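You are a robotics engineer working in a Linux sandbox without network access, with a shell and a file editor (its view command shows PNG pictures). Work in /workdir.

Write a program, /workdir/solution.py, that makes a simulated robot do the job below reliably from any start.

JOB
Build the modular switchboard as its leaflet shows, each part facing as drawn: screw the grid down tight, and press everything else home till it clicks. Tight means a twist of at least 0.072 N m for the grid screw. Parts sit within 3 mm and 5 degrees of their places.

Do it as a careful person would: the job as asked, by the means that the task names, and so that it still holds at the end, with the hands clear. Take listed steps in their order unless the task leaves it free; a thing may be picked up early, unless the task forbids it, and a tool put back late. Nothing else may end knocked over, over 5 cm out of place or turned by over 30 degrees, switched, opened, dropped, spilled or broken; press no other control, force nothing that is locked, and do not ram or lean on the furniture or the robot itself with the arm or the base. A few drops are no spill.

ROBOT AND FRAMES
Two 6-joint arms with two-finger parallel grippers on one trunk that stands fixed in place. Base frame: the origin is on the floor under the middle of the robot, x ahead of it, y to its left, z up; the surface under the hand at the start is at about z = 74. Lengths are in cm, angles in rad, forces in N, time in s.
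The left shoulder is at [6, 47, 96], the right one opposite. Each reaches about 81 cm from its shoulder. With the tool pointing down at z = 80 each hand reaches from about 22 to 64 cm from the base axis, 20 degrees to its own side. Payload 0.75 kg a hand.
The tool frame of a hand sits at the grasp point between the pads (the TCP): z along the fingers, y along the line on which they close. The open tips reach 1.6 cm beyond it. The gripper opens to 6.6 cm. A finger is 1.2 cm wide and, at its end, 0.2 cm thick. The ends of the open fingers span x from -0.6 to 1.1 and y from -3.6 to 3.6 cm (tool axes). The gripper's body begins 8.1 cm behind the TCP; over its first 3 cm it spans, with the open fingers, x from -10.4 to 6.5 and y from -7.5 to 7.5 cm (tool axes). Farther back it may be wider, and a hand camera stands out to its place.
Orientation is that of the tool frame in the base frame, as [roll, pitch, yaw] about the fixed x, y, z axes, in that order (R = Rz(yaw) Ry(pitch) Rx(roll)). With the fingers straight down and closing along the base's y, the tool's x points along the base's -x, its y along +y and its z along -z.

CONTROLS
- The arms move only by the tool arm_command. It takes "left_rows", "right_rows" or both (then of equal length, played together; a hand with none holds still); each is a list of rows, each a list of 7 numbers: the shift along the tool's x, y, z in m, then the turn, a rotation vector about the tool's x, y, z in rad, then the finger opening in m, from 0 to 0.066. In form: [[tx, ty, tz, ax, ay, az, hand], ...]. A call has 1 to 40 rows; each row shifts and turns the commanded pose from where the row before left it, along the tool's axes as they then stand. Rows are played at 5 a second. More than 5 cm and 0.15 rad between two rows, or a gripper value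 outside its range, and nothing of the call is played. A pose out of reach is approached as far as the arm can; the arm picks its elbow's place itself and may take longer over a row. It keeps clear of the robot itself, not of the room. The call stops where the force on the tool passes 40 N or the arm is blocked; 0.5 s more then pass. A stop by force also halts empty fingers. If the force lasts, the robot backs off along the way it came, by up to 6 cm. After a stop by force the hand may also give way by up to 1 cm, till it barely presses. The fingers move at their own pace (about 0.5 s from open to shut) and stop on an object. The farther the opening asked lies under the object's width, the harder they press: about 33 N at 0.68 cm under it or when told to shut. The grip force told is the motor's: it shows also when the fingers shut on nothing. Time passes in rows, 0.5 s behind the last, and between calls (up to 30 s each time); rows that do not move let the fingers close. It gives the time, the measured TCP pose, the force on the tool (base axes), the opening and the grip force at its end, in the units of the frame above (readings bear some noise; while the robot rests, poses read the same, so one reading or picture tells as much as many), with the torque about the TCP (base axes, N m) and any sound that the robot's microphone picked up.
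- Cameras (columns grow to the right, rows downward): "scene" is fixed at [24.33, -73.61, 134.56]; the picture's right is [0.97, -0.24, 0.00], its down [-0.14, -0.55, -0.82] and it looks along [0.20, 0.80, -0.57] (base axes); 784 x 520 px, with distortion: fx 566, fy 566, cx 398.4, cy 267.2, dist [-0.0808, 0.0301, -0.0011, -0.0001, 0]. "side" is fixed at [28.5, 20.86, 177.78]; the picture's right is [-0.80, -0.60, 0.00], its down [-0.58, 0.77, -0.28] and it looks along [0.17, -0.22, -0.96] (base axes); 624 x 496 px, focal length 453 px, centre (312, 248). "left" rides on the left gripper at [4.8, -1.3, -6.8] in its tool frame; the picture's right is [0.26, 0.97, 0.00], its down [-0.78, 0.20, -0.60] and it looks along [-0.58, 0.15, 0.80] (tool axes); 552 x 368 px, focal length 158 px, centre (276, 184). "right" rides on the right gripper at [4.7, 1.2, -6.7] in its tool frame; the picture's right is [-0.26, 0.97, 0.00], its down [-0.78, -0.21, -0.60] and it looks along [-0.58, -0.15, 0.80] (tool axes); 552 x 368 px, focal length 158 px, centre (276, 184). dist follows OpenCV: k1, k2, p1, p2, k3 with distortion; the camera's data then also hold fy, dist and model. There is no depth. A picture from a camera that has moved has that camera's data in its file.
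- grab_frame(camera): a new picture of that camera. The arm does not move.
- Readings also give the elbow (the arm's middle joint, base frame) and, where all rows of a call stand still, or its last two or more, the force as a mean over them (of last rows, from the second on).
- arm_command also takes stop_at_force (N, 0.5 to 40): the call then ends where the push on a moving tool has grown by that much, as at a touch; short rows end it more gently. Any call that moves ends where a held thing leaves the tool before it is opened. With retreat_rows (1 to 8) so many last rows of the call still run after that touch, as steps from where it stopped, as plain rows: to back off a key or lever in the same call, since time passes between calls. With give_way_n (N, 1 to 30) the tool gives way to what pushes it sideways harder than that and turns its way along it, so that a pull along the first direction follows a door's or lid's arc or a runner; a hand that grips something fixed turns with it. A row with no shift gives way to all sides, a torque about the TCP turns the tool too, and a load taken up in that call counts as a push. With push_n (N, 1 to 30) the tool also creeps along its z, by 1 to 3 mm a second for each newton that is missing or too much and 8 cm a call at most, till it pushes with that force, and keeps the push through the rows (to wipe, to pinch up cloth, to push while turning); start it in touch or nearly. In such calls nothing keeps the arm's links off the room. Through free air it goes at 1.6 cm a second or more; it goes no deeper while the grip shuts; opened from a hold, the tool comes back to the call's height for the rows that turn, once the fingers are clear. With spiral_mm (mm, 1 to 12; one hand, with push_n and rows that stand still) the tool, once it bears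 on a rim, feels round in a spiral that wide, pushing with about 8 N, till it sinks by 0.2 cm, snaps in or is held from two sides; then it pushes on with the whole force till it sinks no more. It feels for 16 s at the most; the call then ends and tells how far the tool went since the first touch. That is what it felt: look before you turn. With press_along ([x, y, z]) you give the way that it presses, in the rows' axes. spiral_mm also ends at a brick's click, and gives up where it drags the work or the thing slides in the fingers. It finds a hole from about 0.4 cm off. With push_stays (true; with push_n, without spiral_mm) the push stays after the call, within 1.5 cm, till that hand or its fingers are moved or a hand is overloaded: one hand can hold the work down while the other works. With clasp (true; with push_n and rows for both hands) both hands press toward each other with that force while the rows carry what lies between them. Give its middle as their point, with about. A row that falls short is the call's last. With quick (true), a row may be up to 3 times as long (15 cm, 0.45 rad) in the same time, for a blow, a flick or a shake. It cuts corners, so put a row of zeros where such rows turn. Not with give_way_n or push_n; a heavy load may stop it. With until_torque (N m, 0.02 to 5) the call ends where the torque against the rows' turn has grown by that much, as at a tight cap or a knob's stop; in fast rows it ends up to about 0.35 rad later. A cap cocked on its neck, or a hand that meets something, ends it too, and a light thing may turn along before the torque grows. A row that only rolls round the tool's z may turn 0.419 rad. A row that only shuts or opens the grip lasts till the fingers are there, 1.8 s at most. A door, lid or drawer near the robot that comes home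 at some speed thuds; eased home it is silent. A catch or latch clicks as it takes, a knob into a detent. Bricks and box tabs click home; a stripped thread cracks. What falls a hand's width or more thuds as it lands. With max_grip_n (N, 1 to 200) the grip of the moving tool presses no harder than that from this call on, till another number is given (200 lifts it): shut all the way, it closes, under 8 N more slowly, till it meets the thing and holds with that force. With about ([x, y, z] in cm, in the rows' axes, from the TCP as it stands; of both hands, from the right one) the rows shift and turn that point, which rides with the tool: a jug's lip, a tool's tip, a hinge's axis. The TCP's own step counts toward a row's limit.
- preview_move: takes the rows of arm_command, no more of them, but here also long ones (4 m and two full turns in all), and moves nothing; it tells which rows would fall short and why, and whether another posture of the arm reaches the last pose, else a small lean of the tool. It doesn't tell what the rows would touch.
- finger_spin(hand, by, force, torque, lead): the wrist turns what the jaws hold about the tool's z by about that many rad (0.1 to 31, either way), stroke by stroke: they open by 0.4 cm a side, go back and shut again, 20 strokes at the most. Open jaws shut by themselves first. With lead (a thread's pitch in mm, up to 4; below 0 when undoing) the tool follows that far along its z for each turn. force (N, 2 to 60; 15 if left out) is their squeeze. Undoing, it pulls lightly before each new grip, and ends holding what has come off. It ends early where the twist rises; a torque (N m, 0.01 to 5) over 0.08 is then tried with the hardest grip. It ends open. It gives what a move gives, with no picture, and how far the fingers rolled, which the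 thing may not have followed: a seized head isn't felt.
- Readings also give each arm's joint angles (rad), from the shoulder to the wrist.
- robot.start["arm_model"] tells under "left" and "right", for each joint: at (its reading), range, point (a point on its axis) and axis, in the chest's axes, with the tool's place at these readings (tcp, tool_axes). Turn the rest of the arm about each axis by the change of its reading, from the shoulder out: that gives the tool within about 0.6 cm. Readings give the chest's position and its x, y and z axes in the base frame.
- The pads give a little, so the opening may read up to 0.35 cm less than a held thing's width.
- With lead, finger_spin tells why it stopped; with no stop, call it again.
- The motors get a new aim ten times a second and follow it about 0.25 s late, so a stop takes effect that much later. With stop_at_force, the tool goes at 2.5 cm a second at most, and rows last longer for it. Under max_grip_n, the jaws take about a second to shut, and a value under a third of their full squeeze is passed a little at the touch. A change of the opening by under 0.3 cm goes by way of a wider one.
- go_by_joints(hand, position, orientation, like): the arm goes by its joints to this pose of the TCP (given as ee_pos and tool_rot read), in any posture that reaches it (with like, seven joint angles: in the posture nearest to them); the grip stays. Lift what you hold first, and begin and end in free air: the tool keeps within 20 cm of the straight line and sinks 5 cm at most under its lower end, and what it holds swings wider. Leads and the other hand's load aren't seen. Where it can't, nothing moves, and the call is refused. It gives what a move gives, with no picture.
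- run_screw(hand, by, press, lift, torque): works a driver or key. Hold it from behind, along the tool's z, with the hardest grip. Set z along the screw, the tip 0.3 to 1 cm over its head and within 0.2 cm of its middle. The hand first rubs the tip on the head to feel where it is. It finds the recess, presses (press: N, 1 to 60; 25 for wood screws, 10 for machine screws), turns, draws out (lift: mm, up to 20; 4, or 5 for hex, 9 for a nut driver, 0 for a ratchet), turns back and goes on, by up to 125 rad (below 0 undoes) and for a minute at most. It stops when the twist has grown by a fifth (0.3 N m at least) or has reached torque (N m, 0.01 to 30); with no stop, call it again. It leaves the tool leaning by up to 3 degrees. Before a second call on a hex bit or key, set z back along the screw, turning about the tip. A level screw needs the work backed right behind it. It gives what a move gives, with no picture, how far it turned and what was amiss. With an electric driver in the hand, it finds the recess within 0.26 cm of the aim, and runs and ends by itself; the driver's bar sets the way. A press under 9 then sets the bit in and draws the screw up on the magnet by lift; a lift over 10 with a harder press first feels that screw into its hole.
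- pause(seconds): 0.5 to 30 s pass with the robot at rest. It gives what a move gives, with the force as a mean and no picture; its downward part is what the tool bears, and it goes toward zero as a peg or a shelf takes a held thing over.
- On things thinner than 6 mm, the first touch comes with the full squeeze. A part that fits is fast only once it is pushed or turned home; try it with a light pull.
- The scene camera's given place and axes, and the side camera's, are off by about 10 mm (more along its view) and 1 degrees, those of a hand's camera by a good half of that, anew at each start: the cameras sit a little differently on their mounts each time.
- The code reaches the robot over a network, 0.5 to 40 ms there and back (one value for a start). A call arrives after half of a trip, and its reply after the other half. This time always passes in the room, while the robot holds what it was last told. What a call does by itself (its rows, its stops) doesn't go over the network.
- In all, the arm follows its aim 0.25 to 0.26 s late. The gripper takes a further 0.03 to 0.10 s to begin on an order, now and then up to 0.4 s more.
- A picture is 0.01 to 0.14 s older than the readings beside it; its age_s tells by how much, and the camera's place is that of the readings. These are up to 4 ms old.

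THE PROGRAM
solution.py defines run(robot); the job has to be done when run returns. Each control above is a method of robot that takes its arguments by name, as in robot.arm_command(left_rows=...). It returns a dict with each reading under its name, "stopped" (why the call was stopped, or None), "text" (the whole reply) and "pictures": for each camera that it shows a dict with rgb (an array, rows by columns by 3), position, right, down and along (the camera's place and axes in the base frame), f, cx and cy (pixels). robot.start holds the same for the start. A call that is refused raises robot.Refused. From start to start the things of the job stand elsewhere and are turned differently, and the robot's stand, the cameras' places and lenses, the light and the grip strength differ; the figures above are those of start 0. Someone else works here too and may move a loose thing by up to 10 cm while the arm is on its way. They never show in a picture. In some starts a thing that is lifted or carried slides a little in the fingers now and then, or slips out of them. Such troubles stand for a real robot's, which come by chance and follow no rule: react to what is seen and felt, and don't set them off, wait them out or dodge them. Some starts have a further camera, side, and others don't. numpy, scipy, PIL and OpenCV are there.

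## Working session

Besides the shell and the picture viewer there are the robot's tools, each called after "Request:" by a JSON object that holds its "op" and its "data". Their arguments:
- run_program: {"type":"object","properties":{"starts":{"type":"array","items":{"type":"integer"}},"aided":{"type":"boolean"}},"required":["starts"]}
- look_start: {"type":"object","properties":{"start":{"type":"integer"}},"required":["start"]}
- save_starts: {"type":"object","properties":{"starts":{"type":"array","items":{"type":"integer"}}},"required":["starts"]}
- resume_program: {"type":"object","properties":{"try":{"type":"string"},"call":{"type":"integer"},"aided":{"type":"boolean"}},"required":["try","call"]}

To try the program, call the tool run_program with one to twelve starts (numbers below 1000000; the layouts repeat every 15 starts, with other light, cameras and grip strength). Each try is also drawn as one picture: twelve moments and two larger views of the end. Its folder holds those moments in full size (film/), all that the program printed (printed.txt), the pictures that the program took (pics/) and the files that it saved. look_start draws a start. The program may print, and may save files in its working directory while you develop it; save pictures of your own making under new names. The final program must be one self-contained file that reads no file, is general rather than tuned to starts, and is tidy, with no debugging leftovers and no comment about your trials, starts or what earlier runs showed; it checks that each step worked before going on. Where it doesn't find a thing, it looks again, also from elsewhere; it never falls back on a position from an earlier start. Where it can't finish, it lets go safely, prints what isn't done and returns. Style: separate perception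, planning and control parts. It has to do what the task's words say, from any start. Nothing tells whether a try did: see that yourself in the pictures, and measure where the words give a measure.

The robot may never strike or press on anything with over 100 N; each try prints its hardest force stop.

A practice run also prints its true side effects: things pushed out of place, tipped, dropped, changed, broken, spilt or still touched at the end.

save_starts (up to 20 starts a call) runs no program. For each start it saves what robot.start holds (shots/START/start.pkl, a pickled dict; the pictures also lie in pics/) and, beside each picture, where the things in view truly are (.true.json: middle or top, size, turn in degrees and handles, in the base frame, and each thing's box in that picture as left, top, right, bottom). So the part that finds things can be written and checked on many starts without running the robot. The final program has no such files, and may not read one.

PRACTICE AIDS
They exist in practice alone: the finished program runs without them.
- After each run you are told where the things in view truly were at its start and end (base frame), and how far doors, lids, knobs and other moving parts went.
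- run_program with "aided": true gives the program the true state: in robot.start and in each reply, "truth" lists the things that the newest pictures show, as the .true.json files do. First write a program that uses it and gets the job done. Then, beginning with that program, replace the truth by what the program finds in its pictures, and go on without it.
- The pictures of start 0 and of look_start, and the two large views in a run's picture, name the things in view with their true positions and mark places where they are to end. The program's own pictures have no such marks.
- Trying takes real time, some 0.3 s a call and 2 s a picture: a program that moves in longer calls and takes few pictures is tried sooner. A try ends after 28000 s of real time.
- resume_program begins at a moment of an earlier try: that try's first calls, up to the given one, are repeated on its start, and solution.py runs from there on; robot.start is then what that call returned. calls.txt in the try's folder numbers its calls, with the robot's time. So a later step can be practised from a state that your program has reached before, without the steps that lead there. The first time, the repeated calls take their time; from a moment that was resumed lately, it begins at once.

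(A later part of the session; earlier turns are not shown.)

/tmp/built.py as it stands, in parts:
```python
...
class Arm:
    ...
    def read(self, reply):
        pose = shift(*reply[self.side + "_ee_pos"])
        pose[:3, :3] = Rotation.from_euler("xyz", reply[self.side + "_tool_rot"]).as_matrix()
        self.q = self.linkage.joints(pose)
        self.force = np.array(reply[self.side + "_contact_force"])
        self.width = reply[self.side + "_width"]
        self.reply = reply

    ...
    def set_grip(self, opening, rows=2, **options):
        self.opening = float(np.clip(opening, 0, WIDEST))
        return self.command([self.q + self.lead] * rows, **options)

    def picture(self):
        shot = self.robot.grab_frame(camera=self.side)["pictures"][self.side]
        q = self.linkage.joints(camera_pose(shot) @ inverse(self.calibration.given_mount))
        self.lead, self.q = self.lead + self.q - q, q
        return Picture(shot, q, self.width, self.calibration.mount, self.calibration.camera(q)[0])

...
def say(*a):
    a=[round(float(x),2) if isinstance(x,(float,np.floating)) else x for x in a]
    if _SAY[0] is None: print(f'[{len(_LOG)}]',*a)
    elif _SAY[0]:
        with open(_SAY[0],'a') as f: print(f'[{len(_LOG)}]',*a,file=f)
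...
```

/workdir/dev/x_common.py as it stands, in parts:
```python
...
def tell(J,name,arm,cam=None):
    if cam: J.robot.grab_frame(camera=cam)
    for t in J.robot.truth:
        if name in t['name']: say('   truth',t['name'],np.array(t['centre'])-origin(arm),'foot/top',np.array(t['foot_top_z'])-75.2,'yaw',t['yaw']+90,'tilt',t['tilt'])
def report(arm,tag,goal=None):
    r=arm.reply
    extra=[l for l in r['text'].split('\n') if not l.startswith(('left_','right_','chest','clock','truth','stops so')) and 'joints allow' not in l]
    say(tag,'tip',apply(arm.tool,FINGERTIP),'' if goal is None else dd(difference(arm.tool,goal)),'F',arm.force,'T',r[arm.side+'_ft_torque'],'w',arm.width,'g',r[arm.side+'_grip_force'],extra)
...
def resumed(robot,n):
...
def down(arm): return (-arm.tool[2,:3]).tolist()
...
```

```bash
cd /workdir && cat src/d_planning.py src/e_control.py src/f_job.py
```

```text
# ======================================================================================
# Planning
# ======================================================================================

LEANS = lattice(*[np.linspace(-40, 40, 9) * DEG] * 2, [0])
ATTITUDES = np.array([turn(lean) @ turn(roll * Z) @ FINGERS_DOWN for lean in LEANS[length(LEANS) < 43 * DEG]
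                      for roll in np.arange(-180, 180, 20) * DEG])


class Failure(Exception):
    """A step did not work."""


def strain(arm, tools):
    """How hard it is for the arm to work finely at these tool poses; infinite where it cannot get there."""
    linkage, q = arm.linkage, arm.calibration.joints(tools)
    spare = (np.minimum(q - linkage.low, linkage.high - q) / [0.1, 0.04, 0.1, 0.1, 0.06, 0.15]).min(-1)
    bend = np.minimum(q[..., 2], (q + arm.calibration.error(q))[..., 2]) - linkage.crank
    stretch = 1 / np.sin(np.maximum(bend, 0.1) / 2)
    cost = 0.5 * np.maximum(stretch - 2, 0) ** 2 + np.maximum(2 - spare, 0) ** 2
    return np.where((spare > 1) & (bend > 0.3) & (q[..., 4] > 0.3) & (abs(q[..., 3]) < 1.6), cost, np.inf)


def clearance(body, tools, things):
    """For each tool pose, the least room between the body (points with their margins) and the things."""
    points, margins = body
    placed = points @ np.swapaxes(tools[..., :3, :3], -1, -2) + tools[..., None, :3, 3]
    room = np.full(placed.shape[:-1], 5.0)
    for thing in things:
        local = apply(inverse(thing.pose), placed)
        near = ((local > thing.shape.low - 4) & (local < thing.shape.high + 4)).all(-1)
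        room[near] = np.minimum(room[near], thing.shape.distance(local[near]))
    return (room - margins).min(-1)


def within_reach(arm, tool):
    """The tool pose, leant towards the shoulder as far as it takes for the arm to reach it."""
    shoulder = apply(arm.calibration.base, arm.linkage.shoulder)
    for _ in range(45):
        if length(tool[:3, 3] - tool[:3, 2] * arm.linkage.hand - shoulder) < arm.linkage.span - 1.2:
            break
        tool = nudged(tool, np.r_[0, 0, 0, DEG * unit(np.cross(shoulder - tool[:3, 3], tool[:3, 2]))])
    return tool


def sweep(arm, start, goal, pace=1.0):
    """Tool poses, a row apart, along a straight line; the last joint turns evenly, within its range."""
    rolls = arm.calibration.joints(np.array([start, goal]))[:, 5]
    swing = unit(np.cross(start[:3, 2], goal[:3, 2])) * np.arccos(np.clip(start[:3, 2] @ goal[:3, 2], -1, 1))
    way = goal[:3, 3] - start[:3, 3]
    count = int(max(length(way) / 3.5, (np.ptp(rolls) + length(swing) + length(way[:2]) / 50) / 0.13) / pace) + 1
    poses = []
    for fraction in np.arange(1, count) / count:
        pose = within_reach(arm, nudged(start, fraction * np.r_[way, swing]))
        roll = rolls[0] + fraction * (rolls[1] - rolls[0]) - arm.calibration.joints(pose)[5]
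        poses.append(pose @ turn(arm.linkage.sense * roll * Z))
    return poses + [goal]


def route(arm, goal, things):
    """The lowest free way to the goal: straight up, across, and straight down."""
    start, body = arm.tool, arm.body()
    tips = [pose[2, 3] for pose in (start, goal)]
    best, best_room = None, 0.3
    for retreat, rise in itertools.product((0, 5, 10), (0, 1.5, 3, 4.5, 6, 8, 10, 13, 16)):
        ends = [within_reach(arm, shift(z=max(min(tips) + rise - pose[2, 3], 0)) @ pose) for pose in (start, goal)]
        stops = [ends[0], *(within_reach(arm, shift(-retreat) @ end) for end in ends if retreat), ends[1]]
        across = [pose for a, b in itertools.pairwise(stops) for pose in sweep(arm, a, b)]
        if np.isinf(strain(arm, np.array(across))).any():
            continue
        room = clearance(body, np.array([ends[0], *across]), things).min()
        if room > best_room + 0.1:
            best, best_room = sweep(arm, start, ends[0], 0.6) + across + sweep(arm, ends[1], goal, 0.5), room
        if room > 1.8:
            break
    if best is None:
        raise Failure("there is no free way for the arm")
    return best


def viewpoints(arm, target, distance, things):
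    """Free tool poses from which the hand camera has the target in the open part of its picture."""
    eye = arm.calibration.mount[:3, 3]
    tools = ATTITUDES.copy()
    tools[:, :3, 3] = target - tools[:, :3, :3] @ (eye + distance * unit(Z - 0.2 * unit(eye * [1, 1, 0])))
    tools = tools[strain(arm, tools) < 2]
    return tools[clearance(arm.body(), tools, things) > 2]


def grasps(kind):
    """Tool poses in the part's frame that hold it, and the part's width between the pads."""
    tools, widths = [], []
    for (point, heading, width), half, pitch in itertools.product(kind.grips, (0, np.pi), range(-180, 180, 9)):
        tools.append(shift(*point) @ turn((heading + half + np.pi / 2) * Z) @ turn(pitch * DEG * Y)
                     @ FINGERS_DOWN @ shift(*-PAD))
        widths.append(width)
    return np.array(tools), np.array(widths)


def posture_cost(arm, tools):
    tilt = np.arccos(np.clip(-tools[..., 2, 2], -1, 1))
    camera_high = np.maximum(tools[..., 2, 0], 0)
    cost = strain(arm, tools) + (tilt / (30 * DEG)) ** 2 + (tools[..., 2, 1] / 0.15) ** 2 + 2 * camera_high
    return np.where((tilt < 56 * DEG) & (abs(tools[..., 2, 1]) < 0.4), cost, np.inf)


def crowding_cost(arm, tools, opening, things):
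    """The cost of the hand's nearness to things while it comes straight down to the tool poses."""
    body = hand_points(min(opening, WIDEST), arm.calibration.mount)
    room = np.min([clearance(body, shift(z=rise) @ tools, things) for rise in (0, 1, 2.5, 4.5)], 0)
    return np.where(room > -0.1, (np.maximum(0.5 - room, 0) / 0.3) ** 2, np.inf)


def grasp_costs(arm, tools, widths, things):
    """For tool poses, the last axis of which runs over the grasps, what it costs to hold the part so."""
    costs = posture_cost(arm, tools)
    for width in set(widths):
        chosen = (costs < 30) & (widths == width)
        costs[chosen] += crowding_cost(arm, tools[chosen], width + FINGER_GAP, things)
    return np.where(costs < 30, costs, np.inf)


FINGER_GAP = 1.1
SIDE_LEANS = np.array([shift(*PAD - 0.014 * abs(lean) * Z) @ turn(lean * DEG * X) @ shift(*-PAD)
                       for lean in (0, -7, 7, -14, 14, -21, 21)])


@dataclass
class Carry:
    arm: object
    take: np.ndarray  # the tool in the part's frame as the fingers close
    held: np.ndarray  # the part in the tool's frame once they have closed
    width: float
    goal: np.ndarray
    cost: float


def plan_carry(arms, kind, pose, goals, things):
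    tools, widths = grasps(kind)
    best = None
    for arm in arms:
        takes = grasp_costs(arm, pose @ tools @ SIDE_LEANS[:, None], widths, things)
        for goal in goals:
            total = takes.min(0) + 1.5 * grasp_costs(arm, goal @ tools, widths, things)
            i = total.argmin()
            if best is None or total[i] < best.cost:
                best = Carry(arm, tools[i] @ SIDE_LEANS[takes[:, i].argmin()], inverse(tools[i]), widths[i], goal, total[i])
    return best
# ======================================================================================
# Control
# ======================================================================================


def camera_pose(shot):
    pose = shift(*shot["position"])
    pose[:3, :3] = Rotation.from_matrix(np.array([shot["right"], shot["down"], shot["along"]]).T).as_matrix()
    return pose


class Arm:
    """Moves one arm in the work frame, and makes up for the friction in its joints."""

    SLACK = 0.08

    def __init__(self, robot, side):
        self.robot, self.side = robot, side
        self.linkage = Linkage(robot.start, side)
        self.read(robot.start)
        mount = inverse(self.linkage.pose(self.q)) @ camera_pose(robot.start["pictures"][side])
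        self.calibration = Calibration(self.linkage, mount)
        self.lead = np.zeros(6)
        self.opening = WIDEST
        self.load = None

    def read(self, reply):
        pose = shift(*reply[self.side + "_ee_pos"])
        pose[:3, :3] = Rotation.from_euler("xyz", reply[self.side + "_tool_rot"]).as_matrix()
        self.q = self.linkage.joints(pose)
        self.force = np.array(reply[self.side + "_contact_force"])
        self.width = reply[self.side + "_width"]
        self.reply = reply

    @property
    def tool(self):
        return self.calibration.tool(self.q)

    def body(self):
        """Points on the hand and on what it holds, with their margins."""
        points, margins = hand_points(max(self.width, self.opening), self.calibration.mount)
        if self.load:
            held = apply(self.load.pose, self.load.shape.surface())
            points, margins = np.r_[points, held], np.r_[margins, np.zeros(len(held))]
        return points, margins

    def command(self, aims, **options):
        """Plays one row for each set of joint angles that the motors are to aim at."""
        start, poses = self.q, [self.linkage.pose(q) for q in (self.q + self.lead, *aims)]
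        rows = []
        for before, after in itertools.pairwise(poses):
            step = difference(inverse(before) @ after, shift())
            count = int(max(length(step[:3]) / 4.9, length(step[3:]) / 0.149)) + 1
            rows += [[*apply(turn(-step[3:] * i / count), step[:3] / count / 100), *step[3:] / count,
                      self.opening / 100] for i in range(count)]
        for first in range(0, len(rows), 40):
            chunk = np.round(rows[first:first + 40], 7).tolist()
            self.read(self.robot.arm_command(**{self.side + "_rows": chunk}, **options))
            if self.reply["stopped"]:
                break
        kept_aim = not self.reply["stopped"] and "push_n" not in options
        self.lead = np.clip(aims[-1] - self.q, -self.SLACK, self.SLACK) * kept_aim
        return self.reply

    def follow(self, tools, keep_lead=True, **options):
        """Runs through the tool poses; the motors keep the lead that they have over the joints, or drop it."""
        return self.command(self.calibration.joints(np.array(tools)) + self.lead * keep_lead, **options)

    def go(self, goal, pace=1.0, **options):
        return self.follow(sweep(self, self.tool, goal, pace), **options)

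    def travel(self, goal, things):
        if self.follow(route(self, goal, things), False)["stopped"]:
            raise Failure("the arm was stopped on its way: " + self.reply["stopped"])

    def set_grip(self, opening, rows=2, **options):
        self.opening = float(np.clip(opening, 0, WIDEST))
        return self.command([self.q + self.lead] * rows, **options)

    def picture(self):
        shot = self.robot.grab_frame(camera=self.side)["pictures"][self.side]
        q = self.linkage.joints(camera_pose(shot) @ inverse(self.calibration.given_mount))
        self.lead, self.q = self.lead + self.q - q, q
        return Picture(shot, q, self.width, self.calibration.mount, self.calibration.camera(q)[0])

    @property
    def rest(self):
        """A pose on the arm's own side, out of the other arm's way."""
        return self.calibration.base @ shift(*self.linkage.shoulder + [29, 0, 10]) @ FINGERS_DOWN
class Job:
    def __init__(self, robot):
        self.robot = robot
        self.arms = [Arm(robot, side) for side in ("left", "right")]
        self.landmarks = [Thing(BOX), Thing(BENCH)]
        self.parts = []

    def things(self, arm):
        return [*self.landmarks, Thing(ROOM), Thing(STAND, arm.calibration.base), Thing(Shape(solids=span((-15,20),(-42,42),(0,4.5))))]

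    def look(self, arm):
        picture, calibration = arm.picture(), arm.calibration
        doubt = calibration.doubt(picture.joints)
        blur = picture.focal * np.sqrt(np.trace(doubt[:3, :3]) / picture.eye[2] ** 2 + np.trace(doubt[3:, 3:]))
        reaches = [reach for reach in (14, 9, 6, 4) if reach < 3 * blur] + [3, 2]
        fit = locate_camera([(picture, self.landmarks)], doubt, reaches)
        say('look', arm.side, blur, fit.found, fit.sought, dd(difference(fit.pose, picture.camera)))  #dbg
        if fit.found > 40 and fit.share > 0.6:
            picture.camera = fit.pose
            calibration.learn_view(picture.joints, fit.pose, fit.information)
        return picture

    def calibrate(self, arm):
        calibration, outward = arm.calibration, np.sign(arm.linkage.shoulder[1])
        for y, pitch in ((38, 0.9), (30, 1.0), (44, 0.8)):
            arm.go(calibration.base @ shift(35, outward * y, 112) @ turn(-pitch * Y) @ FINGERS_DOWN)
            pictures = []
            for opening in (0.8, 3.5, WIDEST):
                arm.set_grip(opening, 4)
                pictures.append(arm.picture())
            fit = find_mount(pictures)
            say('mount', fit.found, fit.sought, dd(difference(fit.pose, calibration.given_mount)))  #dbg
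            if fit.share > 0.8:
                break
        else:
            raise Failure("the camera does not show its fingers")
        calibration.learn_mount(fit.pose, fit.information)
        for x, y in ((38, 6), (35, -4), (40, 16), (33, 6)):
            arm.go(within_reach(arm, calibration.base @ shift(x, y, 99) @ turn(-outward * 0.3 * X) @ FINGERS_DOWN))
            picture = arm.picture()
            fit = find_box(picture)
            say('box', fit.found, fit.sought)  #dbg
            if fit.found > 120 and fit.share > 0.8:
                break
        else:
            raise Failure("the wall box is not to be seen")
        calibration.learn_view(picture.joints, fit.pose, fit.information)
        for target, distance, limit in [((0, 0), 24, 0.7), ((0, 0), 22, 0.9), ((0, 0), 20, 1.2), ((0, 0), 18, 1.5), ((0, 0), 17, 2), ((-4, 10 * outward), 20, 2), ((0, 0), 16, 2), ((-5, 18 * outward), 20, 2), ((0, 0), 16, 2), ((0, 0), 16, 2)]:
            tools = viewpoints(arm, np.array([*target, BOX_TOP]), distance, self.things(arm))[::3]
            joints = calibration.joints(tools)
            near = length(joints - arm.q) < limit
            doubts = [np.linalg.det(calibration.doubt(q)) for q in joints[near]]
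            if doubts:
                arm.travel(tools[near][np.argmax(doubts)], self.things(arm))
                self.look(arm)
        arm.travel(arm.rest, self.things(arm))
        v = calibration.values; say('calibration', np.degrees(v[:6]), np.degrees(v[7:11]), v[12:15], dd(v[15:]))  #dbg
```

```bash
cd /workdir && cat dev/S.py dev/harness.py dev/x_common.py dev/x1.py dev/x3.py dev/x4.py dev/build.py dev/calls.py dev/last.sh; ls runs; tail -5 runs/014*/calls.txt
```

```text
import sys,pickle,json,glob,time,linecache
sys.path.insert(0,'/workdir')
from dev.build import build
from dev.mont import mont
_src=build();open('/tmp/built.py','w').write(_src)
exec(compile(_src,'/tmp/built.py','exec'))
def readlog(run):
    f=open(glob.glob(f'/workdir/runs/{run}*/log.pkl')[0] if '_' not in run else f'/workdir/runs/{run}/log.pkl','rb');out=[]
    while True:
        try: n,kw,r=pickle.load(f)
        except EOFError: return out
        if n!='start' and isinstance(r,dict):
            for v in (r.get('pictures') or {}).values(): v['rgb']=cv2.imdecode(v['rgb'],1)
        out.append((n,kw,r))
def overlay(pic,things,others=(),sc=2,fingers=False):
    im=cv2.resize(np.clip(pic.rgb,0,255).astype(np.uint8),None,fx=sc,fy=sc,interpolation=cv2.INTER_CUBIC)
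    if fingers: cv2.drawContours(im,cv2.findContours(cv2.resize(pic.fingers.astype(np.uint8),None,fx=sc,fy=sc),cv2.RETR_LIST,1)[0],-1,(255,0,255),1)
    for t in things:
        for u in pic.project(edge_points(pic,t,[o for o in (*things,*others) if o is not t],4)[0]): cv2.circle(im,tuple(np.round(((u+.5)*sc-.5)*16).astype(int)),14,(0,255,255),-1,cv2.LINE_AA,4)
    return im
def P4(p,R):
    T=np.eye(4);T[:3,:3]=R;T[:3,3]=p;return T
exec(open('/workdir/dev/x_common.py').read())
class Stub:
    def __init__(s,st): s.start=st
def replay(run,n,cal=None):
    """pictures of a run with the calibration applied; each has .other (tool of the other arm), .truth, .call"""
    st=pickle.load(open(f'/workdir/shots/{n}/start.pkl','rb'));A={s:Arm(Stub(st),s) for s in('left','right')};out=[]
    for a,c in zip(A.values(),pickle.load(open(cal or f'/workdir/dev/cal{n}.pkl','rb'))):
        c['linkage']=a.linkage;a.calibration.__dict__.update(c)
    for i,(name,kw,r) in enumerate(readlog(run)):
        if isinstance(r,str): continue
        if name!='grab_frame':
            for a in A.values(): a.read(r)
        elif kw['camera'] in A:
            a=A[kw['camera']];a.robot.grab_frame=lambda camera:r
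            p=a.picture();p.side=a.side;p.call=i;p.raw=r['pictures'][a.side]['rgb'];p.truth=r.get('truth');p.origin=origin(a);p.other=A['left' if a.side=='right' else 'right'].tool;out.append(p)
    return out
def fitdims(make,dims,groups,reaches=(3,2,2),sig=.15):
    """groups: list of [pictures,pose,cov,others]"""
    from scipy.optimize import least_squares
    keys=list(dims);x0=np.array([dims[k] for k in keys],float);x=x0.copy()
    for reach in reaches:
        O=[];sh=make(**dict(zip(keys,x)))
        for gi,g in enumerate(groups):
            for p in g[0]:
                t=Thing(sh,g[1]);pts,nr=edge_points(p,t,g[3],3)
                if not len(pts): continue
                px,st=nearest_edges(p,p.project(pts),nr,reach);eye=apply(inverse(g[1]),p.eye)
                E=sh.outline(eye);loc=apply(inverse(g[1]),pts);d=E[:,1]-E[:,0]
                fr=np.clip(((loc[:,None]-E[:,0])*d).sum(-1)/(d*d).sum(-1),0,1);idx=length(loc[:,None]-E[:,0]-fr[...,None]*d).argmin(1)
                m=st>6;O.append((gi,p,eye,idx[m],fr[np.arange(len(idx)),idx][m,None],px[m],nr[m]))
        def res(v):
            sh=make(**dict(zip(keys,v[:len(keys)])));st=v[len(keys):].reshape(-1,6);o=[(v[:len(keys)]-x0)/sig*.3]
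            for gi,p,eye,idx,fr,px,nr in O:
                E=sh.outline(eye);o.append(((p.project(apply(nudged(groups[gi][1],st[gi]),E[idx,0]*(1-fr)+E[idx,1]*fr))-px)*nr).sum(1))
            return np.concatenate(o+[s/np.sqrt(np.diag(g[2])) for s,g in zip(st,groups)])
        s=least_squares(res,np.r_[x,np.zeros(6*len(groups))],loss='cauchy',f_scale=.4,max_nfev=8);x=s.x[:len(keys)]
        for g,st in zip(groups,s.x[len(keys):].reshape(-1,6)): g[1]=nudged(g[1],st)
    print({k:round(float(v),2) for k,v in zip(keys,x)},np.median(abs(s.fun)).round(2))
    return make(**dict(zip(keys,x)))
def zoom(pic,things,centre,half=45,sc=4,others=(),gamma=1):
    u=pic.project(np.array(centre,float));M=np.array([[sc,0,(half-u[0])*sc],[0,sc,(half-u[1])*sc]])
    im=cv2.warpAffine(getattr(pic,'raw',None) if hasattr(pic,'raw') else np.clip(pic.rgb,0,255).astype(np.uint8),M,(int(2*half*sc),int(2*half*sc)),flags=cv2.INTER_CUBIC)
    if gamma!=1: im=(255*(im/255.)**gamma).astype(np.uint8)
    for t in things:
        for v in pic.project(edge_points(pic,t,[o for o in (*things,*others) if o is not t],3)[0]): cv2.circle(im,tuple(np.round((M@[*v,1])*16).astype(int)),14,(0,255,255),-1,cv2.LINE_AA,4)
    return im
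def set5(ks=range(6)):
    out=[]
    for d in pickle.load(open('/workdir/dev/set5.pkl','rb')):
        if d['k'] in ks:
            raw=cv2.imdecode(d['png'],1);p=Picture(dict(rgb=raw,f=157.9,cx=276,cy=184),None,d['w'],d['mount'],d['camera']);p.raw=raw;p.k=d['k'];p.truth=d['truth'];p.origin=d['origin'];out.append(p)
    return out
import pickle as _pk, time as _time, traceback as _tb
np.set_printoptions(precision=2,suppress=True,linewidth=220)
_LOG=[];_SAY=[None]
def say(*a):
    a=[round(float(x),2) if isinstance(x,(float,np.floating)) else x for x in a]
    if _SAY[0] is None: print(f'[{len(_LOG)}]',*a)
    elif _SAY[0]:
        with open(_SAY[0],'a') as f: print(f'[{len(_LOG)}]',*a,file=f)
def pp(T): return 'None' if T is None else f'{T[:3,3]} y{np.degrees(yaw_of(T)):.1f} t{np.degrees(tilt_of(T)):.1f}'
def dd(d): return f'{d[:3]}{np.round(np.degrees(d[3:]),1)}'
class Recorder:
    def __init__(s,robot): s.robot=robot;s.start=robot.start;s.Refused=robot.Refused;s.f=open('log.pkl','wb');_pk.dump(('start',{},dict(robot.start)),s.f);s.truth=robot.start.get('truth')
    def __getattr__(s,name):
        def call(**kw):
            try: r=getattr(s.robot,name)(**kw)
            except s.robot.Refused as e:
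                _LOG.append(name);_pk.dump((name,kw,str(e)),s.f);say('REFUSED',name,e);raise
            q=dict(r)
            if q.get('pictures'): q['pictures']={k:dict(v,rgb=cv2.imencode('.png',np.asarray(v['rgb'],np.uint8))[1]) for k,v in q['pictures'].items()}
            if r.get('truth'): s.truth=r['truth']
            _LOG.append(name);_pk.dump((name,kw,q),s.f);s.f.flush();return r
        return call
_run=globals().get('run')
def run(robot):
    _SAY[0]='say.txt';t=_time.time();c=_time.process_time()
    try: globals().get('experiment',_run)(Recorder(robot))
    except Exception: say(_tb.format_exc());print(_tb.format_exc()[-600:])
    say('real',_time.time()-t,'cpu',_time.process_time()-c)
BOXES={0:(50.2,2),8:(50.2,2),1:(40.2,2),2:(40.2,7),4:(40.2,7),5:(40.2,7),9:(40.2,7),13:(40.2,7),3:(45.2,2),14:(45.2,2),6:(40.2,-3),10:(40.2,-3),7:(40.2,17),11:(45.2,17),12:(40.2,12)}
def origin(arm):
    o=arm.calibration.values[12:15];return np.array([round((o[0]-.2)/5)*5+.2,round((o[1]-2)/5)*5+2,75.2])
def truth(J,name,arm,cam=None):
    if cam: J.robot.grab_frame(camera=cam)
    out=[]
    for t in J.robot.truth:
        if name in t['name']:
            out.append(shift(*(np.r_[t['centre'][:2],t['foot_top_z'][0]]-origin(arm)))@turn((t['yaw']+90)*DEG*Z))
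    return out
def tell(J,name,arm,cam=None):
    if cam: J.robot.grab_frame(camera=cam)
    for t in J.robot.truth:
        if name in t['name']: say('   truth',t['name'],np.array(t['centre'])-origin(arm),'foot/top',np.array(t['foot_top_z'])-75.2,'yaw',t['yaw']+90,'tilt',t['tilt'])
def report(arm,tag,goal=None):
    r=arm.reply
    extra=[l for l in r['text'].split('\n') if not l.startswith(('left_','right_','chest','clock','truth','stops so')) and 'joints allow' not in l]
    say(tag,'tip',apply(arm.tool,FINGERTIP),'' if goal is None else dd(difference(arm.tool,goal)),'F',arm.force,'T',r[arm.side+'_ft_torque'],'w',arm.width,'g',r[arm.side+'_grip_force'],extra)
def descend(arm,goal,heights=(1.5,.7,.3,0),pace=.3):
    for h in heights:
        arm.go(shift(z=h)@goal,pace)
    report(arm,'descend',goal)
def grasp_pose(part,z,yaw,tilt=0,x=0,y=0):
    return part@shift(x,y,z)@turn(yaw*Z)@turn(tilt*Y)@FINGERS_DOWN@shift(*-FINGERTIP)
def resumed(robot,n):
    st=_pk.load(open(f'/workdir/shots/{n}/start.pkl','rb'));now=robot.start;robot.start=st
    J=Job(robot)
    for a,c in zip(J.arms,_pk.load(open(f'/workdir/dev/cal{n}.pkl','rb'))):
        c['linkage']=a.linkage;a.calibration.__dict__.update(c)
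    r=robot.pause(seconds=.5)
    for a in J.arms:
        a.read(r);a.opening=a.width if r[a.side+'_grip_force']<3 else 0
    return J
def axis_pose(arm,point,local,axis,roll):
    z=unit(np.array(axis,float));x=unit(np.cross(Y+.3*X,z));T=np.eye(4);T[:3,:3]=np.c_[x,np.cross(z,x),z]
    for _ in range(3):
        T[:3,3]=point-T[:3,:3]@local
        T=T@turn(arm.linkage.sense*(roll-arm.calibration.joints(T)[5])*Z)
    T[:3,3]=point-T[:3,:3]@local
    return T
def best_flip(arm,g):
    h=g@shift(*FINGERTIP)@turn(np.pi*Z)@shift(*-FINGERTIP)
    return min((g,h),key=lambda t:abs(arm.calibration.joints(t)[5]-.7))
def pick(J,arm,g,w,name,**kw):
    arm.opening=w
    arm.travel(shift(z=7)@g,J.things(arm)[:-1]+[Thing(Shape(solids=span((-15,20),(-42,42),(0,3.5))))]);J.look(arm)
    arm.go(shift(z=3)@g,.5);J.look(arm)
    descend(arm,g)
    arm.set_grip(0,4,**kw);report(arm,'grip');t=arm.tool;arm.picture()
    arm.go(shift(z=8)@g,.5);arm.picture()
    return t
def over(J,arm,g,h=7):
    arm.travel(shift(z=h)@g,J.things(arm)[:-1]+[Thing(Shape(solids=span((-15,20),(-42,42),(0,3.5))))])
def kind_of(n):
    for key,k in (('module grid',GRID),('blue',BLUE_BAR),('green',GREEN_BAR),('screw',SCREW),('amber',AMBER),('rocker',ROCKER),('knob',KNOB),('fan',FAN),('red p',RED),('socket',SOCKET),('blank',BLANK),('bell',BELL),('cover',COVER)):
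        if key in n: return k
def true_parts(T,o):
    out=[]
    for t in T:
        k=kind_of(t['name'])
        if k: p=Thing(k.shape,shift(*(np.r_[t['centre'][:2],t['foot_top_z'][0]]-o))@turn((t['yaw']+90)*DEG*Z));p.kind=k;p.tilt=t['tilt'];p.name=t['name'];out.append(p)
    return out
def lower(arm,goal,heights=(1.6,.8,.4,.15,0),gain=.7):
    for h in heights:
        d=difference(shift(z=h)@goal,arm.tool)
        if d[2]>0 and h>0: continue
        d[:2]*=gain;d[2]=min(d[2],0)
        if length(d[3:])<.008: d[3:]=0
        arm.go(nudged(arm.tool,d),.3)
    report(arm,'lowered',goal)
def xthings(J,but): return [*J.landmarks,Thing(ROOM),Thing(STAND,J.arms[0].calibration.base)]+[p for p in J.parts if p is not but]
def xtake(J,part,goal,arms=None,**kw):
    k=part.kind;goals=[goal@turn(2*np.pi*i/k.symmetry*Z) for i in range(k.symmetry)];th=xthings(J,part)
    c=plan_carry(arms or J.arms,k,part.pose,[shift(z=.4)@g for g in goals],th);c.goal=shift(z=-.4)@c.goal;arm=c.arm
    say('PLAN',k.name,arm.side,c.cost,'take z',(part.pose@c.take)[:3,2],'put z',(c.goal@inverse(c.held))[:3,2],'q',arm.calibration.joints(c.goal@inverse(c.held)))
    for o in J.arms:
        if o is not arm and length(difference(o.tool,o.rest)[:3])>5: o.travel(o.rest,xthings(J,None))
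    g=part.pose@c.take;arm.opening=min(6.6,c.width+1.1)
    arm.travel(shift(z=4)@g,xthings(J,None));J.look(arm)
    lower(arm,g);arm.set_grip(0,4,**kw);report(arm,'grip');arm.picture()
    d=difference(inverse(arm.tool)@part.pose,inverse(c.take));c.held=shift(d[0],0,d[2])@c.held
    arm.go(shift(z=6)@g,.5);arm.load=Thing(k.shape,c.held);arm.picture()
    return c
def xhover(J,part,c,h,off=(0,0)):
    arm=c.arm;g=shift(*off,h)@c.goal@inverse(c.held)
    arm.travel(shift(z=3)@g,xthings(J,part));p=arm.picture();lower(arm,g);p=arm.picture();tell(J,part.name,arm);say('   believed',pp(arm.tool@c.held))
    return g
def down(arm): return (-arm.tool[2,:3]).tolist()
def xrelease(J,part,c,gap=.8):
    arm=c.arm;arm.set_grip(c.width+gap,3);report(arm,'open');arm.load=None;arm.go(shift(z=6)@arm.tool,.4);part.pose=c.goal;arm.picture();tell(J,part.name,arm)
def experiment(robot):
    J=Job(robot);L,R=J.arms
    for a in J.arms: a.go(shift(z=4)@a.tool);a.go(a.rest)
    for a in J.arms: J.calibrate(a)
    _pk.dump([a.calibration.__dict__|{'linkage':None} for a in J.arms],open('cal.pkl','wb'))
    say('calls',len(_LOG))
def experiment(robot):
    J=resumed(robot,1);L,R=J.arms
    import json;J.parts=true_parts(json.load(open('/workdir/shots/1/pics/000_scene.true.json'))['things'],origin(R))
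    get=lambda k:[p for p in J.parts if p.kind is k]
    for part,goal,h,off,kw in ((get(GREEN_BAR)[0],shift(-3,0,FLOOR),1.2,(.15,-.15),dict(push_n=12,spiral_mm=4)),(get(BLUE_BAR)[0],shift(3,0,FLOOR),1.2,(0,0),dict(push_n=12,spiral_mm=4)),(get(GRID)[0],shift(0,0,LEDGE_TOP),1.4,(0,0),dict(push_n=8,spiral_mm=4))):
        c=xtake(J,part,goal);arm=c.arm;xhover(J,part,c,h,off)
        arm.set_grip(0,2,press_along=down(arm),**kw);report(arm,'spiral');say('   believed',pp(arm.tool@c.held));arm.picture();tell(J,part.name,arm)
        xrelease(J,part,c)
    part=get(SCREW)[0];c=xtake(J,part,shift(0,-9,4.1));arm=c.arm;xhover(J,part,c,1.0)
def experiment(robot):
    J=resumed(robot,1);L,R=J.arms;out=[]
    g=shift(-2,-8,12)@FINGERS_DOWN;R.go(shift(z=3)@g,keep_lead=False);R.go(g,.3)
    for size,n in ((.002,12),(.004,8),(.008,6),(.012,5),(.018,4),(.03,3),(.06,2),(.12,1)):
        q=[]
        for k in range(8):
            c=R.linkage.pose(R.q+R.lead);a=R.linkage.pose(R.q)
            R.command([R.linkage.joints(shift(*(unit(np.array([-1,-.3,-.5]))*size*(i+1)))@c) for i in range(n)]);q.append(difference(R.linkage.pose(R.q),a))
        say(size,n,'mean mm/mrad',np.mean(q,0)*[10,10,10,1e3,1e3,1e3],'sd',np.std(q,0)*[10,10,10,1e3,1e3,1e3])
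    for size,n in ((.0001,8),(.0004,6),(.0015,3),(.004,2)):
        q=[]
        for k in range(6):
            a=R.linkage.pose(R.q)
            R.command([R.q+R.lead+np.eye(6)[5]*size*(i+1) for i in range(n)]);q.append(difference(R.linkage.pose(R.q),a))
        say('rot',size*1e3,n,'mean mm/mrad',np.mean(q,0)*[10,10,10,1e3,1e3,1e3],'sd',np.std(q,0)*[10,10,10,1e3,1e3,1e3])
import sys,glob,re
def build(extra=None,final=False):
    parts=[open(f).read().rstrip('\n')+'\n' for f in sorted(glob.glob('/workdir/src/[a-z]_*.py'))]
    s='\n\n'.join(parts)
    if final: s=''.join(l for l in s.splitlines(True) if '#dbg' not in l)
    else:
        s+='\n\n'+open('/workdir/dev/harness.py').read()
        for e in extra or []: s+='\n\n'+open(e).read()
    return s
if __name__=='__main__':
    a=sys.argv[1:]
    s=build(final=True) if a==['final'] else build(a)
    compile(s,'solution.py','exec');open('/workdir/solution.py','w').write(s);print(len(s.splitlines()),'lines')
from dev.S import *
LG=readlog(sys.argv[1])
for rg in sys.argv[2:]:
    a,b=map(int,rg.split('-'))
    for i in range(a,b+1):
        n,kw,r=LG[i]
        if n=='grab_frame': continue
        s=kw.get('hand') or ('left' if 'left_rows' in kw else 'right');rows=np.array(kw.get(s+'_rows',[[0]*7]))
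        print(i,len(rows),rows[:,:3].sum(0)*100,{k:v for k,v in kw.items() if 'rows' not in k},r[s+'_ee_pos'],np.delete(r[s+'_joint angles'],2),r[s+'_contact_force'],r[s+'_width'],[l for l in r['text'].split('\n') if not l.startswith(('left_','right_','chest','clock','truth','stops so')) and 'joints allow' not in l])
d=$(ls -d /workdir/runs/* | tail -1); echo $d; grep -v -E "${1:- look }" $d/say.txt | cut -c1-${2:-330}
002_start6
003_start0
004_start0
004_start5
005_start0
005_start1
005_start5
006_start6
007_start1
008_start1
009_start1
010_start1
011_start0
011_start1
012_start1
013_start1
014_start1
154 242.6 s arm_command
155 243.4 s arm_command
156 244.1 s arm_command
157 244.9 s arm_command
158 244.9 s grab_frame
```

View /workdir/start0/pics/000_scene.png

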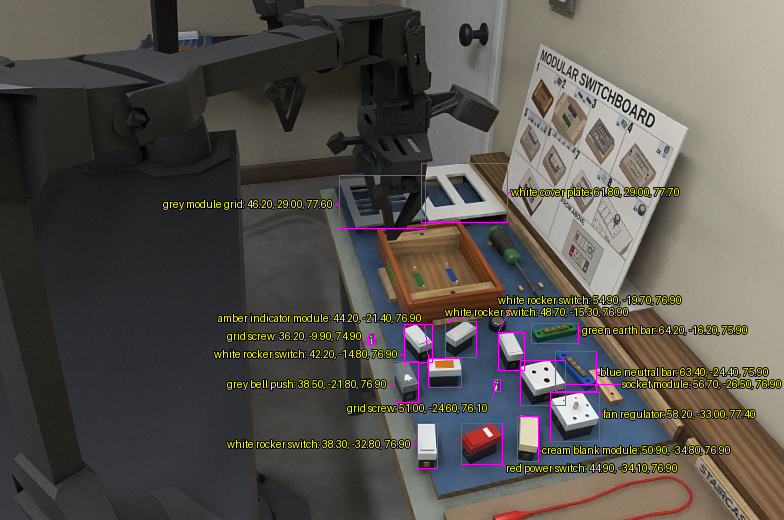

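```bash
cd /workdir && sh dev/last.sh | tail -22; ls runs/014*/pics | tail -5; cat shots/1/pics/000_scene.true.json | head -60
```

```text
[45]    truth blue neutral bar [3.1 0.1 1.3] foot/top [0.6 2.1] yaw 0.0 tilt 0
[46] open tip [3.02 0.1  0.94]  F [0.8 1.2 0.3] T [-0.02, 0.08, -0.01] w 2.59 g 0.1 []
[48]    truth blue neutral bar [3.  0.  1.3] foot/top [0.6 2.1] yaw 0.0 tilt 0
[48] PLAN grid left 0.24 take z [ 0.  0. -1.] put z [ 0.  0. -1.] q [0.9  0.9  1.   0.01 1.27 2.46]
[56] lowered tip [-4.02 28.06  1.76] [-0.02 -0.06 -0.04][-0.   0.  -0.3] F [ 1.9 -0.9  2.2] T [0.11, 0.16, -0.06] w 3.78 g 0.0 []
[57] grip tip [-4.01 28.05  1.72]  F [-1.2  0.8  2.1] T [-0.15, -0.37, 0.0] w 2.62 g 32.9 []
[67] lowered tip [0.13 1.08 5.09] [0.13 0.1  0.08][-0.1 -0.2  0.2] F [ 0.7 -0.6  0.3] T [0.2, 0.1, -0.02] w 2.62 g 32.6 []
[68]    truth grey module grid [0.1 0.1 5.8] foot/top [5.6 6.1] yaw 0.0 tilt 0
[68]    believed [ 0.09 -0.04  5.58] y0.2 t0.3
[69] spiral tip [-0.09  1.08  3.54]  F [ 2.9 -3.3  3.7] T [0.05, 0.13, -0.02] w 2.62 g 33.3 ['the left tool went since the first touch: [-0.36, 0.21, -0.91]', 'stopped in row 2 (left hand): it sank and bears again, or is held from two sides; the commanded pose is now the measured one']
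[69]    believed [-0.1   0.11  4.05] y0.2 t1.5
[70]    truth grey module grid [-0.2  0.1  4.3] foot/top [4.1 4.6] yaw 0.0 tilt 0
[71] open tip [-0.08  1.08  3.53]  F [ 3.7 -3.   0.8] T [0.08, 0.13, 0.03] w 3.51 g 0.1 []
[73]    truth grey module grid [-0.2  0.2  4.3] foot/top [4.1 4.6] yaw 0.0 tilt 0
[73] PLAN screw right 0.0 take z [-0.  0. -1.] put z [-0. -0. -1.] q [0.86 0.75 1.24 0.01 1.14 2.44]
[81] lowered tip [  6.38 -28.77   1.15] [-0.02  0.03 -0.  ][-0.2  0.   0.2] F [0.8 0.1 1.5] T [0.02, -0.07, 0.02] w 1.97 g 0.0 []
[82] grip tip [  6.35 -28.81   1.12]  F [2.2 0.6 5.9] T [-0.1, 0.12, -0.03] w 0.81 g 33.0 []
[93] lowered tip [ 0.03 -8.93  6.09] [ 0.02 -0.03 -0.14][ 0.2 -0.1 -0. ] F [1.4 1.8 2.2] T [-0.05, 0.13, -0.02] w 0.81 g 32.6 []
[94]    truth grid screw [ 0.  -9.   5.8] foot/top [4.9 6.8] yaw 0.0 tilt 3
[94]    truth grid screw [ 14.7 -12.8   0.9] foot/top [0.  1.8] yaw 120.0 tilt 0
[94]    believed [ 0.18 -9.04  4.96] y-0.1 t0.2
[94] real 166.37 cpu 7.12
177_right.png
180_right.json
180_right.png
187_right.json
187_right.png
{"time_s": 0.0, "things": [{"name": "grey module grid", "centre": [36.2, 29.0, 77.6], "size": [20.5, 14.0, 0.5], "yaw": -90.0, "tilt": 0, "foot_top_z": [77.4, 77.9], "box": [456, 174, 533, 232]}, {"name": "blue neutral bar", "centre": [52.2, -18.5, 75.9], "size": [7.0, 1.8, 1.5], "yaw": -90.0, "tilt": 0, "foot_top_z": [75.2, 76.6], "box": [502, 354, 523, 392]}, {"name": "green earth bar", "centre": [57.2, -18.5, 75.9], "size": [7.0, 1.8, 1.5], "yaw": -90.0, "tilt": 0, "foot_top_z": [75.2, 76.6], "box": [531, 364, 552, 402]}, {"name": "grid screw", "centre": [46.6, -26.8, 76.1], "size": [0.9, 0.9, 1.8], "yaw": 159.0, "tilt": 0, "foot_top_z": [75.2, 77.0], "box": [464, 393, 470, 403]}, {"name": "grid screw", "centre": [54.9, -10.8, 76.1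], "size": [0.9, 0.9, 1.8], "yaw": 31.0, "tilt": 0, "foot_top_z": [75.2, 77.0], "box": [536, 339, 542, 348]}, {"name": "amber indicator module", "centre": [36.4, -33.0, 76.9], "size": [2.2, 4.5, 3.5], "yaw": 134.0, "tilt": 0, "foot_top_z": [75.2, 78.7], "box": [378, 389, 409, 419]}, {"name": "white rocker switch", "centre": [30.6, -13.4, 76.9], "size": [2.2, 4.5, 3.5], "yaw": -138.0, "tilt": 0, "foot_top_z": [75.2, 78.7], "box": [399, 297, 418, 326]}, {"name": "white rocker switch", "centre": [40.0, -27.4, 76.9], "size": [2.2, 4.5, 3.5], "yaw": -90.0, "tilt": 0, "foot_top_z": [75.2, 78.7], "box": [412, 369, 443, 400]}, {"name": "white rocker switch", "centre": [26.7, -6.2, 75.7], "size": [2.2, 4.5, 3.5], "yaw": -2.0, "tilt": 0, "foot_top_z": [74.0, 77.5], "box": [395, 272, 414, 299]}, {"name": "fan regulator", "centre": [51.6, -26.8, 77.4], "size": [4.5, 4.5, 4.5], "yaw": -89.0, "tilt": 0, "foot_top_z": [75.2, 79.7], "box": [479, 384, 516, 426]}, {"name": "red power switch", "centre": [32.5, -27.4, 76.9], "size": [2.2, 4.5, 3.5], "yaw": -90.0, "tilt": 0, "foot_top_z": [75.2, 78.7], "box": [371, 356, 401, 384]}, {"name": "socket module", "centre": [42.3, -20.7, 76.9], "size": [4.5, 4.5, 3.5], "yaw": -10.0, "tilt": 0, "foot_top_z": [75.2, 78.7], "box": [437, 340, 472, 379]}, {"name": "cream blank module", "centre": [29.3, -36.9, 76.9], "size": [2.2, 4.5, 3.5], "yaw": 103.0, "tilt": 0, "foot_top_z": [75.2, 78.7], "box": [326, 395, 358, 422]}, {"name": "white rocker switch", "centre": [43.4, -14.3, 76.9], "size": [2.2, 4.5, 3.5], "yaw": -132.0, "tilt": 0, "foot_top_z": [75.2, 78.7], "box": [460, 319, 484, 350]}, {"name": "grey bell push", "centre": [33.8, -22.0, 76.9], "size": [2.2, 4.5, 3.5], "yaw": 25.0, "tilt": 0, "foot_top_z": [75.2, 78.7], "box": [399, 334, 412, 365]},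 {"name": "white cover plate", "centre": [51.8, 29.0, 77.7], "size": [23.2, 16.4, 0.7], "yaw": -90.0, "tilt": 0, "foot_top_z": [77.4, 78.1], "box": [515, 183, 602, 253]}]}
```

```bash
cd /workdir && cat > dev/x5.py <<'E'
def experiment(robot):
    J=resumed(robot,1);L,R=J.arms;arm=R
    report(arm,'start')
    arm.set_grip(0,2,press_along=down(arm),push_n=5,spiral_mm=2);report(arm,'spiral');arm.picture();tell(J,'screw',arm)
    for k in range(4):
        arm.read(robot.finger_spin(hand='right',by=6.28,force=15,torque=0.1,lead=1.0));arm.lead*=0;arm.opening=arm.width
        report(arm,'spin');say(arm.q);arm.picture();tell(J,'screw',arm);tell(J,'module grid',arm)
E
python3 dev/build.py dev/x_common.py dev/x5.py
python3 - <<'E'
import cv2
a=cv2.imread('/workdir/runs/014_start1/pics/187_right.png');cv2.imwrite('/workdir/v/a.png',cv2.resize(a[120:280,160:400],None,fx=5,fy=5,interpolation=cv2.INTER_CUBIC))
E
```

```text
1068 lines
```

Request:
{"op": "resume_program", "data": {"try": "014_start1", "call": 158, "aided": true}}

```text
start 1: the program ran to its end; ended at 294 s after 11 calls; force stops 0; side effects: none; picture: runs/015_start1/film.png
truly, at the start (base frame, cm): grey module grid middle [36.2, 29.0, 77.6], turned -90.0 degrees; blue neutral bar middle [52.2, -18.5, 75.9], turned -90.0 degrees; green earth bar middle [57.2, -18.5, 75.9], turned -90.0 degrees; grid screw middle [46.6, -26.8, 76.1], turned 159.0 degrees; grid screw middle [54.9, -10.8, 76.1], turned 31.0 degrees; amber indicator module middle [36.4, -33.0, 76.9], turned 134.0 degrees; white rocker switch middle [30.6, -13.4, 76.9], turned -138.0 degrees; white rocker switch middle [40.0, -27.4, 76.9], turned -90.0 degrees; white rocker switch middle [26.7, -6.2, 75.7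], turned -2.0 degrees; fan regulator middle [51.6, -26.8, 77.4], turned -89.0 degrees; red power switch middle [32.5, -27.4, 76.9], turned -90.0 degrees; socket module middle [42.3, -20.7, 76.9], turned -10.0 degrees; cream blank module middle [29.3, -36.9, 76.9], turned 103.0 degrees; white rocker switch middle [43.4, -14.3, 76.9], turned -132.0 degrees; grey bell push middle [33.8, -22.0, 76.9], turned 25.0 degrees; white cover plate middle [51.8, 29.0, 77.7], turned -90.0 degrees
truly, at the end (base frame, cm): grey module grid middle [40.1, 2.2, 79.5], turned -90.0 degrees; blue neutral bar middle [43.1, 2.1, 76.5], turned -90.0 degrees; green earth bar middle [37.1, 2.1, 76.5], turned -90.0 degrees; grid screw middle [40.1, -6.8, 80.1], turned -40.0 degrees; grid screw middle [54.9, -10.8, 76.1], turned 30.0 degrees; amber indicator module middle [36.4, -33.0, 76.9], turned 134.0 degrees; white rocker switch middle [30.6, -13.4, 76.9], turned -138.0 degrees; white rocker switch middle [40.0, -27.4, 76.9], turned -90.0 degrees; white rocker switch middle [26.7, -6.2, 75.7], turned -2.0 degrees; fan regulator middle [51.6, -26.8, 77.4], turned -89.0 degrees; red power switch middle [32.5, -27.4, 76.9], turned -90.0 degrees; socket module middle [42.3, -20.7, 76.9], turned -9.0 degrees; cream blank module middle [29.3, -36.9, 76.9], turned 103.0 degrees; white rocker switch middle [43.4, -14.3, 76.9], turned -132.0 degrees; grey bell push middle [33.8, -22.0, 76.9], turned 25.0 degrees; white cover plate middle [51.8, 29.0, 77.7], turned -90.0 degrees
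```

```bash
cd /workdir && sh dev/last.sh ' look ' 600
```

```text
/workdir/runs/015_start1
[1] start tip [-0.01 -9.02  5.99]  F [-2.9 -3.4  1.8] T [0.09, -0.04, -0.03] w 0.81 g 33.5 []
[2] spiral tip [ 0.16 -8.95  5.69]  F [5.6 8.1 5.8] T [0.03, -0.07, 0.06] w 0.78 g 32.4 ['the right tool went since the first touch: [0.08, -0.03, -0.05]']
[3]    truth grid screw [ 0.2 -9.   5.5] foot/top [4.6 6.4] yaw 0.0 tilt 2
[3]    truth grid screw [ 14.7 -12.8   0.9] foot/top [0.  1.8] yaw 120.0 tilt 0
[4] spin tip [-0.15 -9.61  5.97]  F [2.6 1.8 0.9] T [-0.09, 0.08, 0.0] w 0.0 g 26.3 ['fingers rolled: 0.0', 'strokes: 0', 'stopped: the grip shut on nothing']
[4] [0.85 0.74 1.23 0.01 1.17 0.74]
[5]    truth grid screw [-0.1 -8.8  4.9] foot/top [4.2 5.7] yaw 50.0 tilt 80
[5]    truth grid screw [ 14.7 -12.8   0.9] foot/top [0.  1.8] yaw 120.0 tilt 0
[5]    truth grey module grid [-0.1  0.2  4.3] foot/top [4.1 4.6] yaw 0.0 tilt 0
[6] spin tip [-0.17 -9.63  5.94]  F [1.1 1.8 1.8] T [-0.08, 0.06, -0.03] w 0.0 g 26.0 ['fingers rolled: 0.0', 'strokes: 0', 'stopped: the jaws are shut, and hold nothing']
[6] [0.85 0.74 1.23 0.01 1.16 0.74]
[7]    truth grid screw [-0.1 -8.8  4.9] foot/top [4.2 5.7] yaw 50.0 tilt 80
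[7]    truth grid screw [ 14.7 -12.8   0.9] foot/top [0.  1.8] yaw 120.0 tilt 0
[7]    truth grey module grid [-0.1  0.2  4.3] foot/top [4.1 4.6] yaw 0.0 tilt 0
[8] spin tip [-0.18 -9.64  5.92]  F [1.4 1.6 1. ] T [-0.09, 0.09, -0.01] w 0.0 g 25.8 ['fingers rolled: 0.0', 'strokes: 0', 'stopped: the jaws are shut, and hold nothing']
[8] [0.85 0.74 1.23 0.01 1.16 0.74]
[9]    truth grid screw [-0.1 -8.8  4.9] foot/top [4.2 5.7] yaw 50.0 tilt 80
[9]    truth grid screw [ 14.7 -12.8   0.9] foot/top [0.  1.8] yaw 120.0 tilt 0
[9]    truth grey module grid [-0.1  0.2  4.3] foot/top [4.1 4.6] yaw 0.0 tilt 0
[10] spin tip [-0.18 -9.65  5.9 ]  F [0.6 1.3 0.8] T [-0.07, 0.05, -0.01] w 0.0 g 26.1 ['fingers rolled: 0.0', 'strokes: 0', 'stopped: the jaws are shut, and hold nothing']
[10] [0.85 0.74 1.23 0.   1.17 0.74]
[11]    truth grid screw [-0.1 -8.8  4.9] foot/top [4.2 5.7] yaw 50.0 tilt 80
[11]    truth grid screw [ 14.7 -12.8   0.9] foot/top [0.  1.8] yaw 120.0 tilt 0
[11]    truth grey module grid [-0.1  0.2  4.3] foot/top [4.1 4.6] yaw 0.0 tilt 0
[11] real 81.05 cpu 0.19
```

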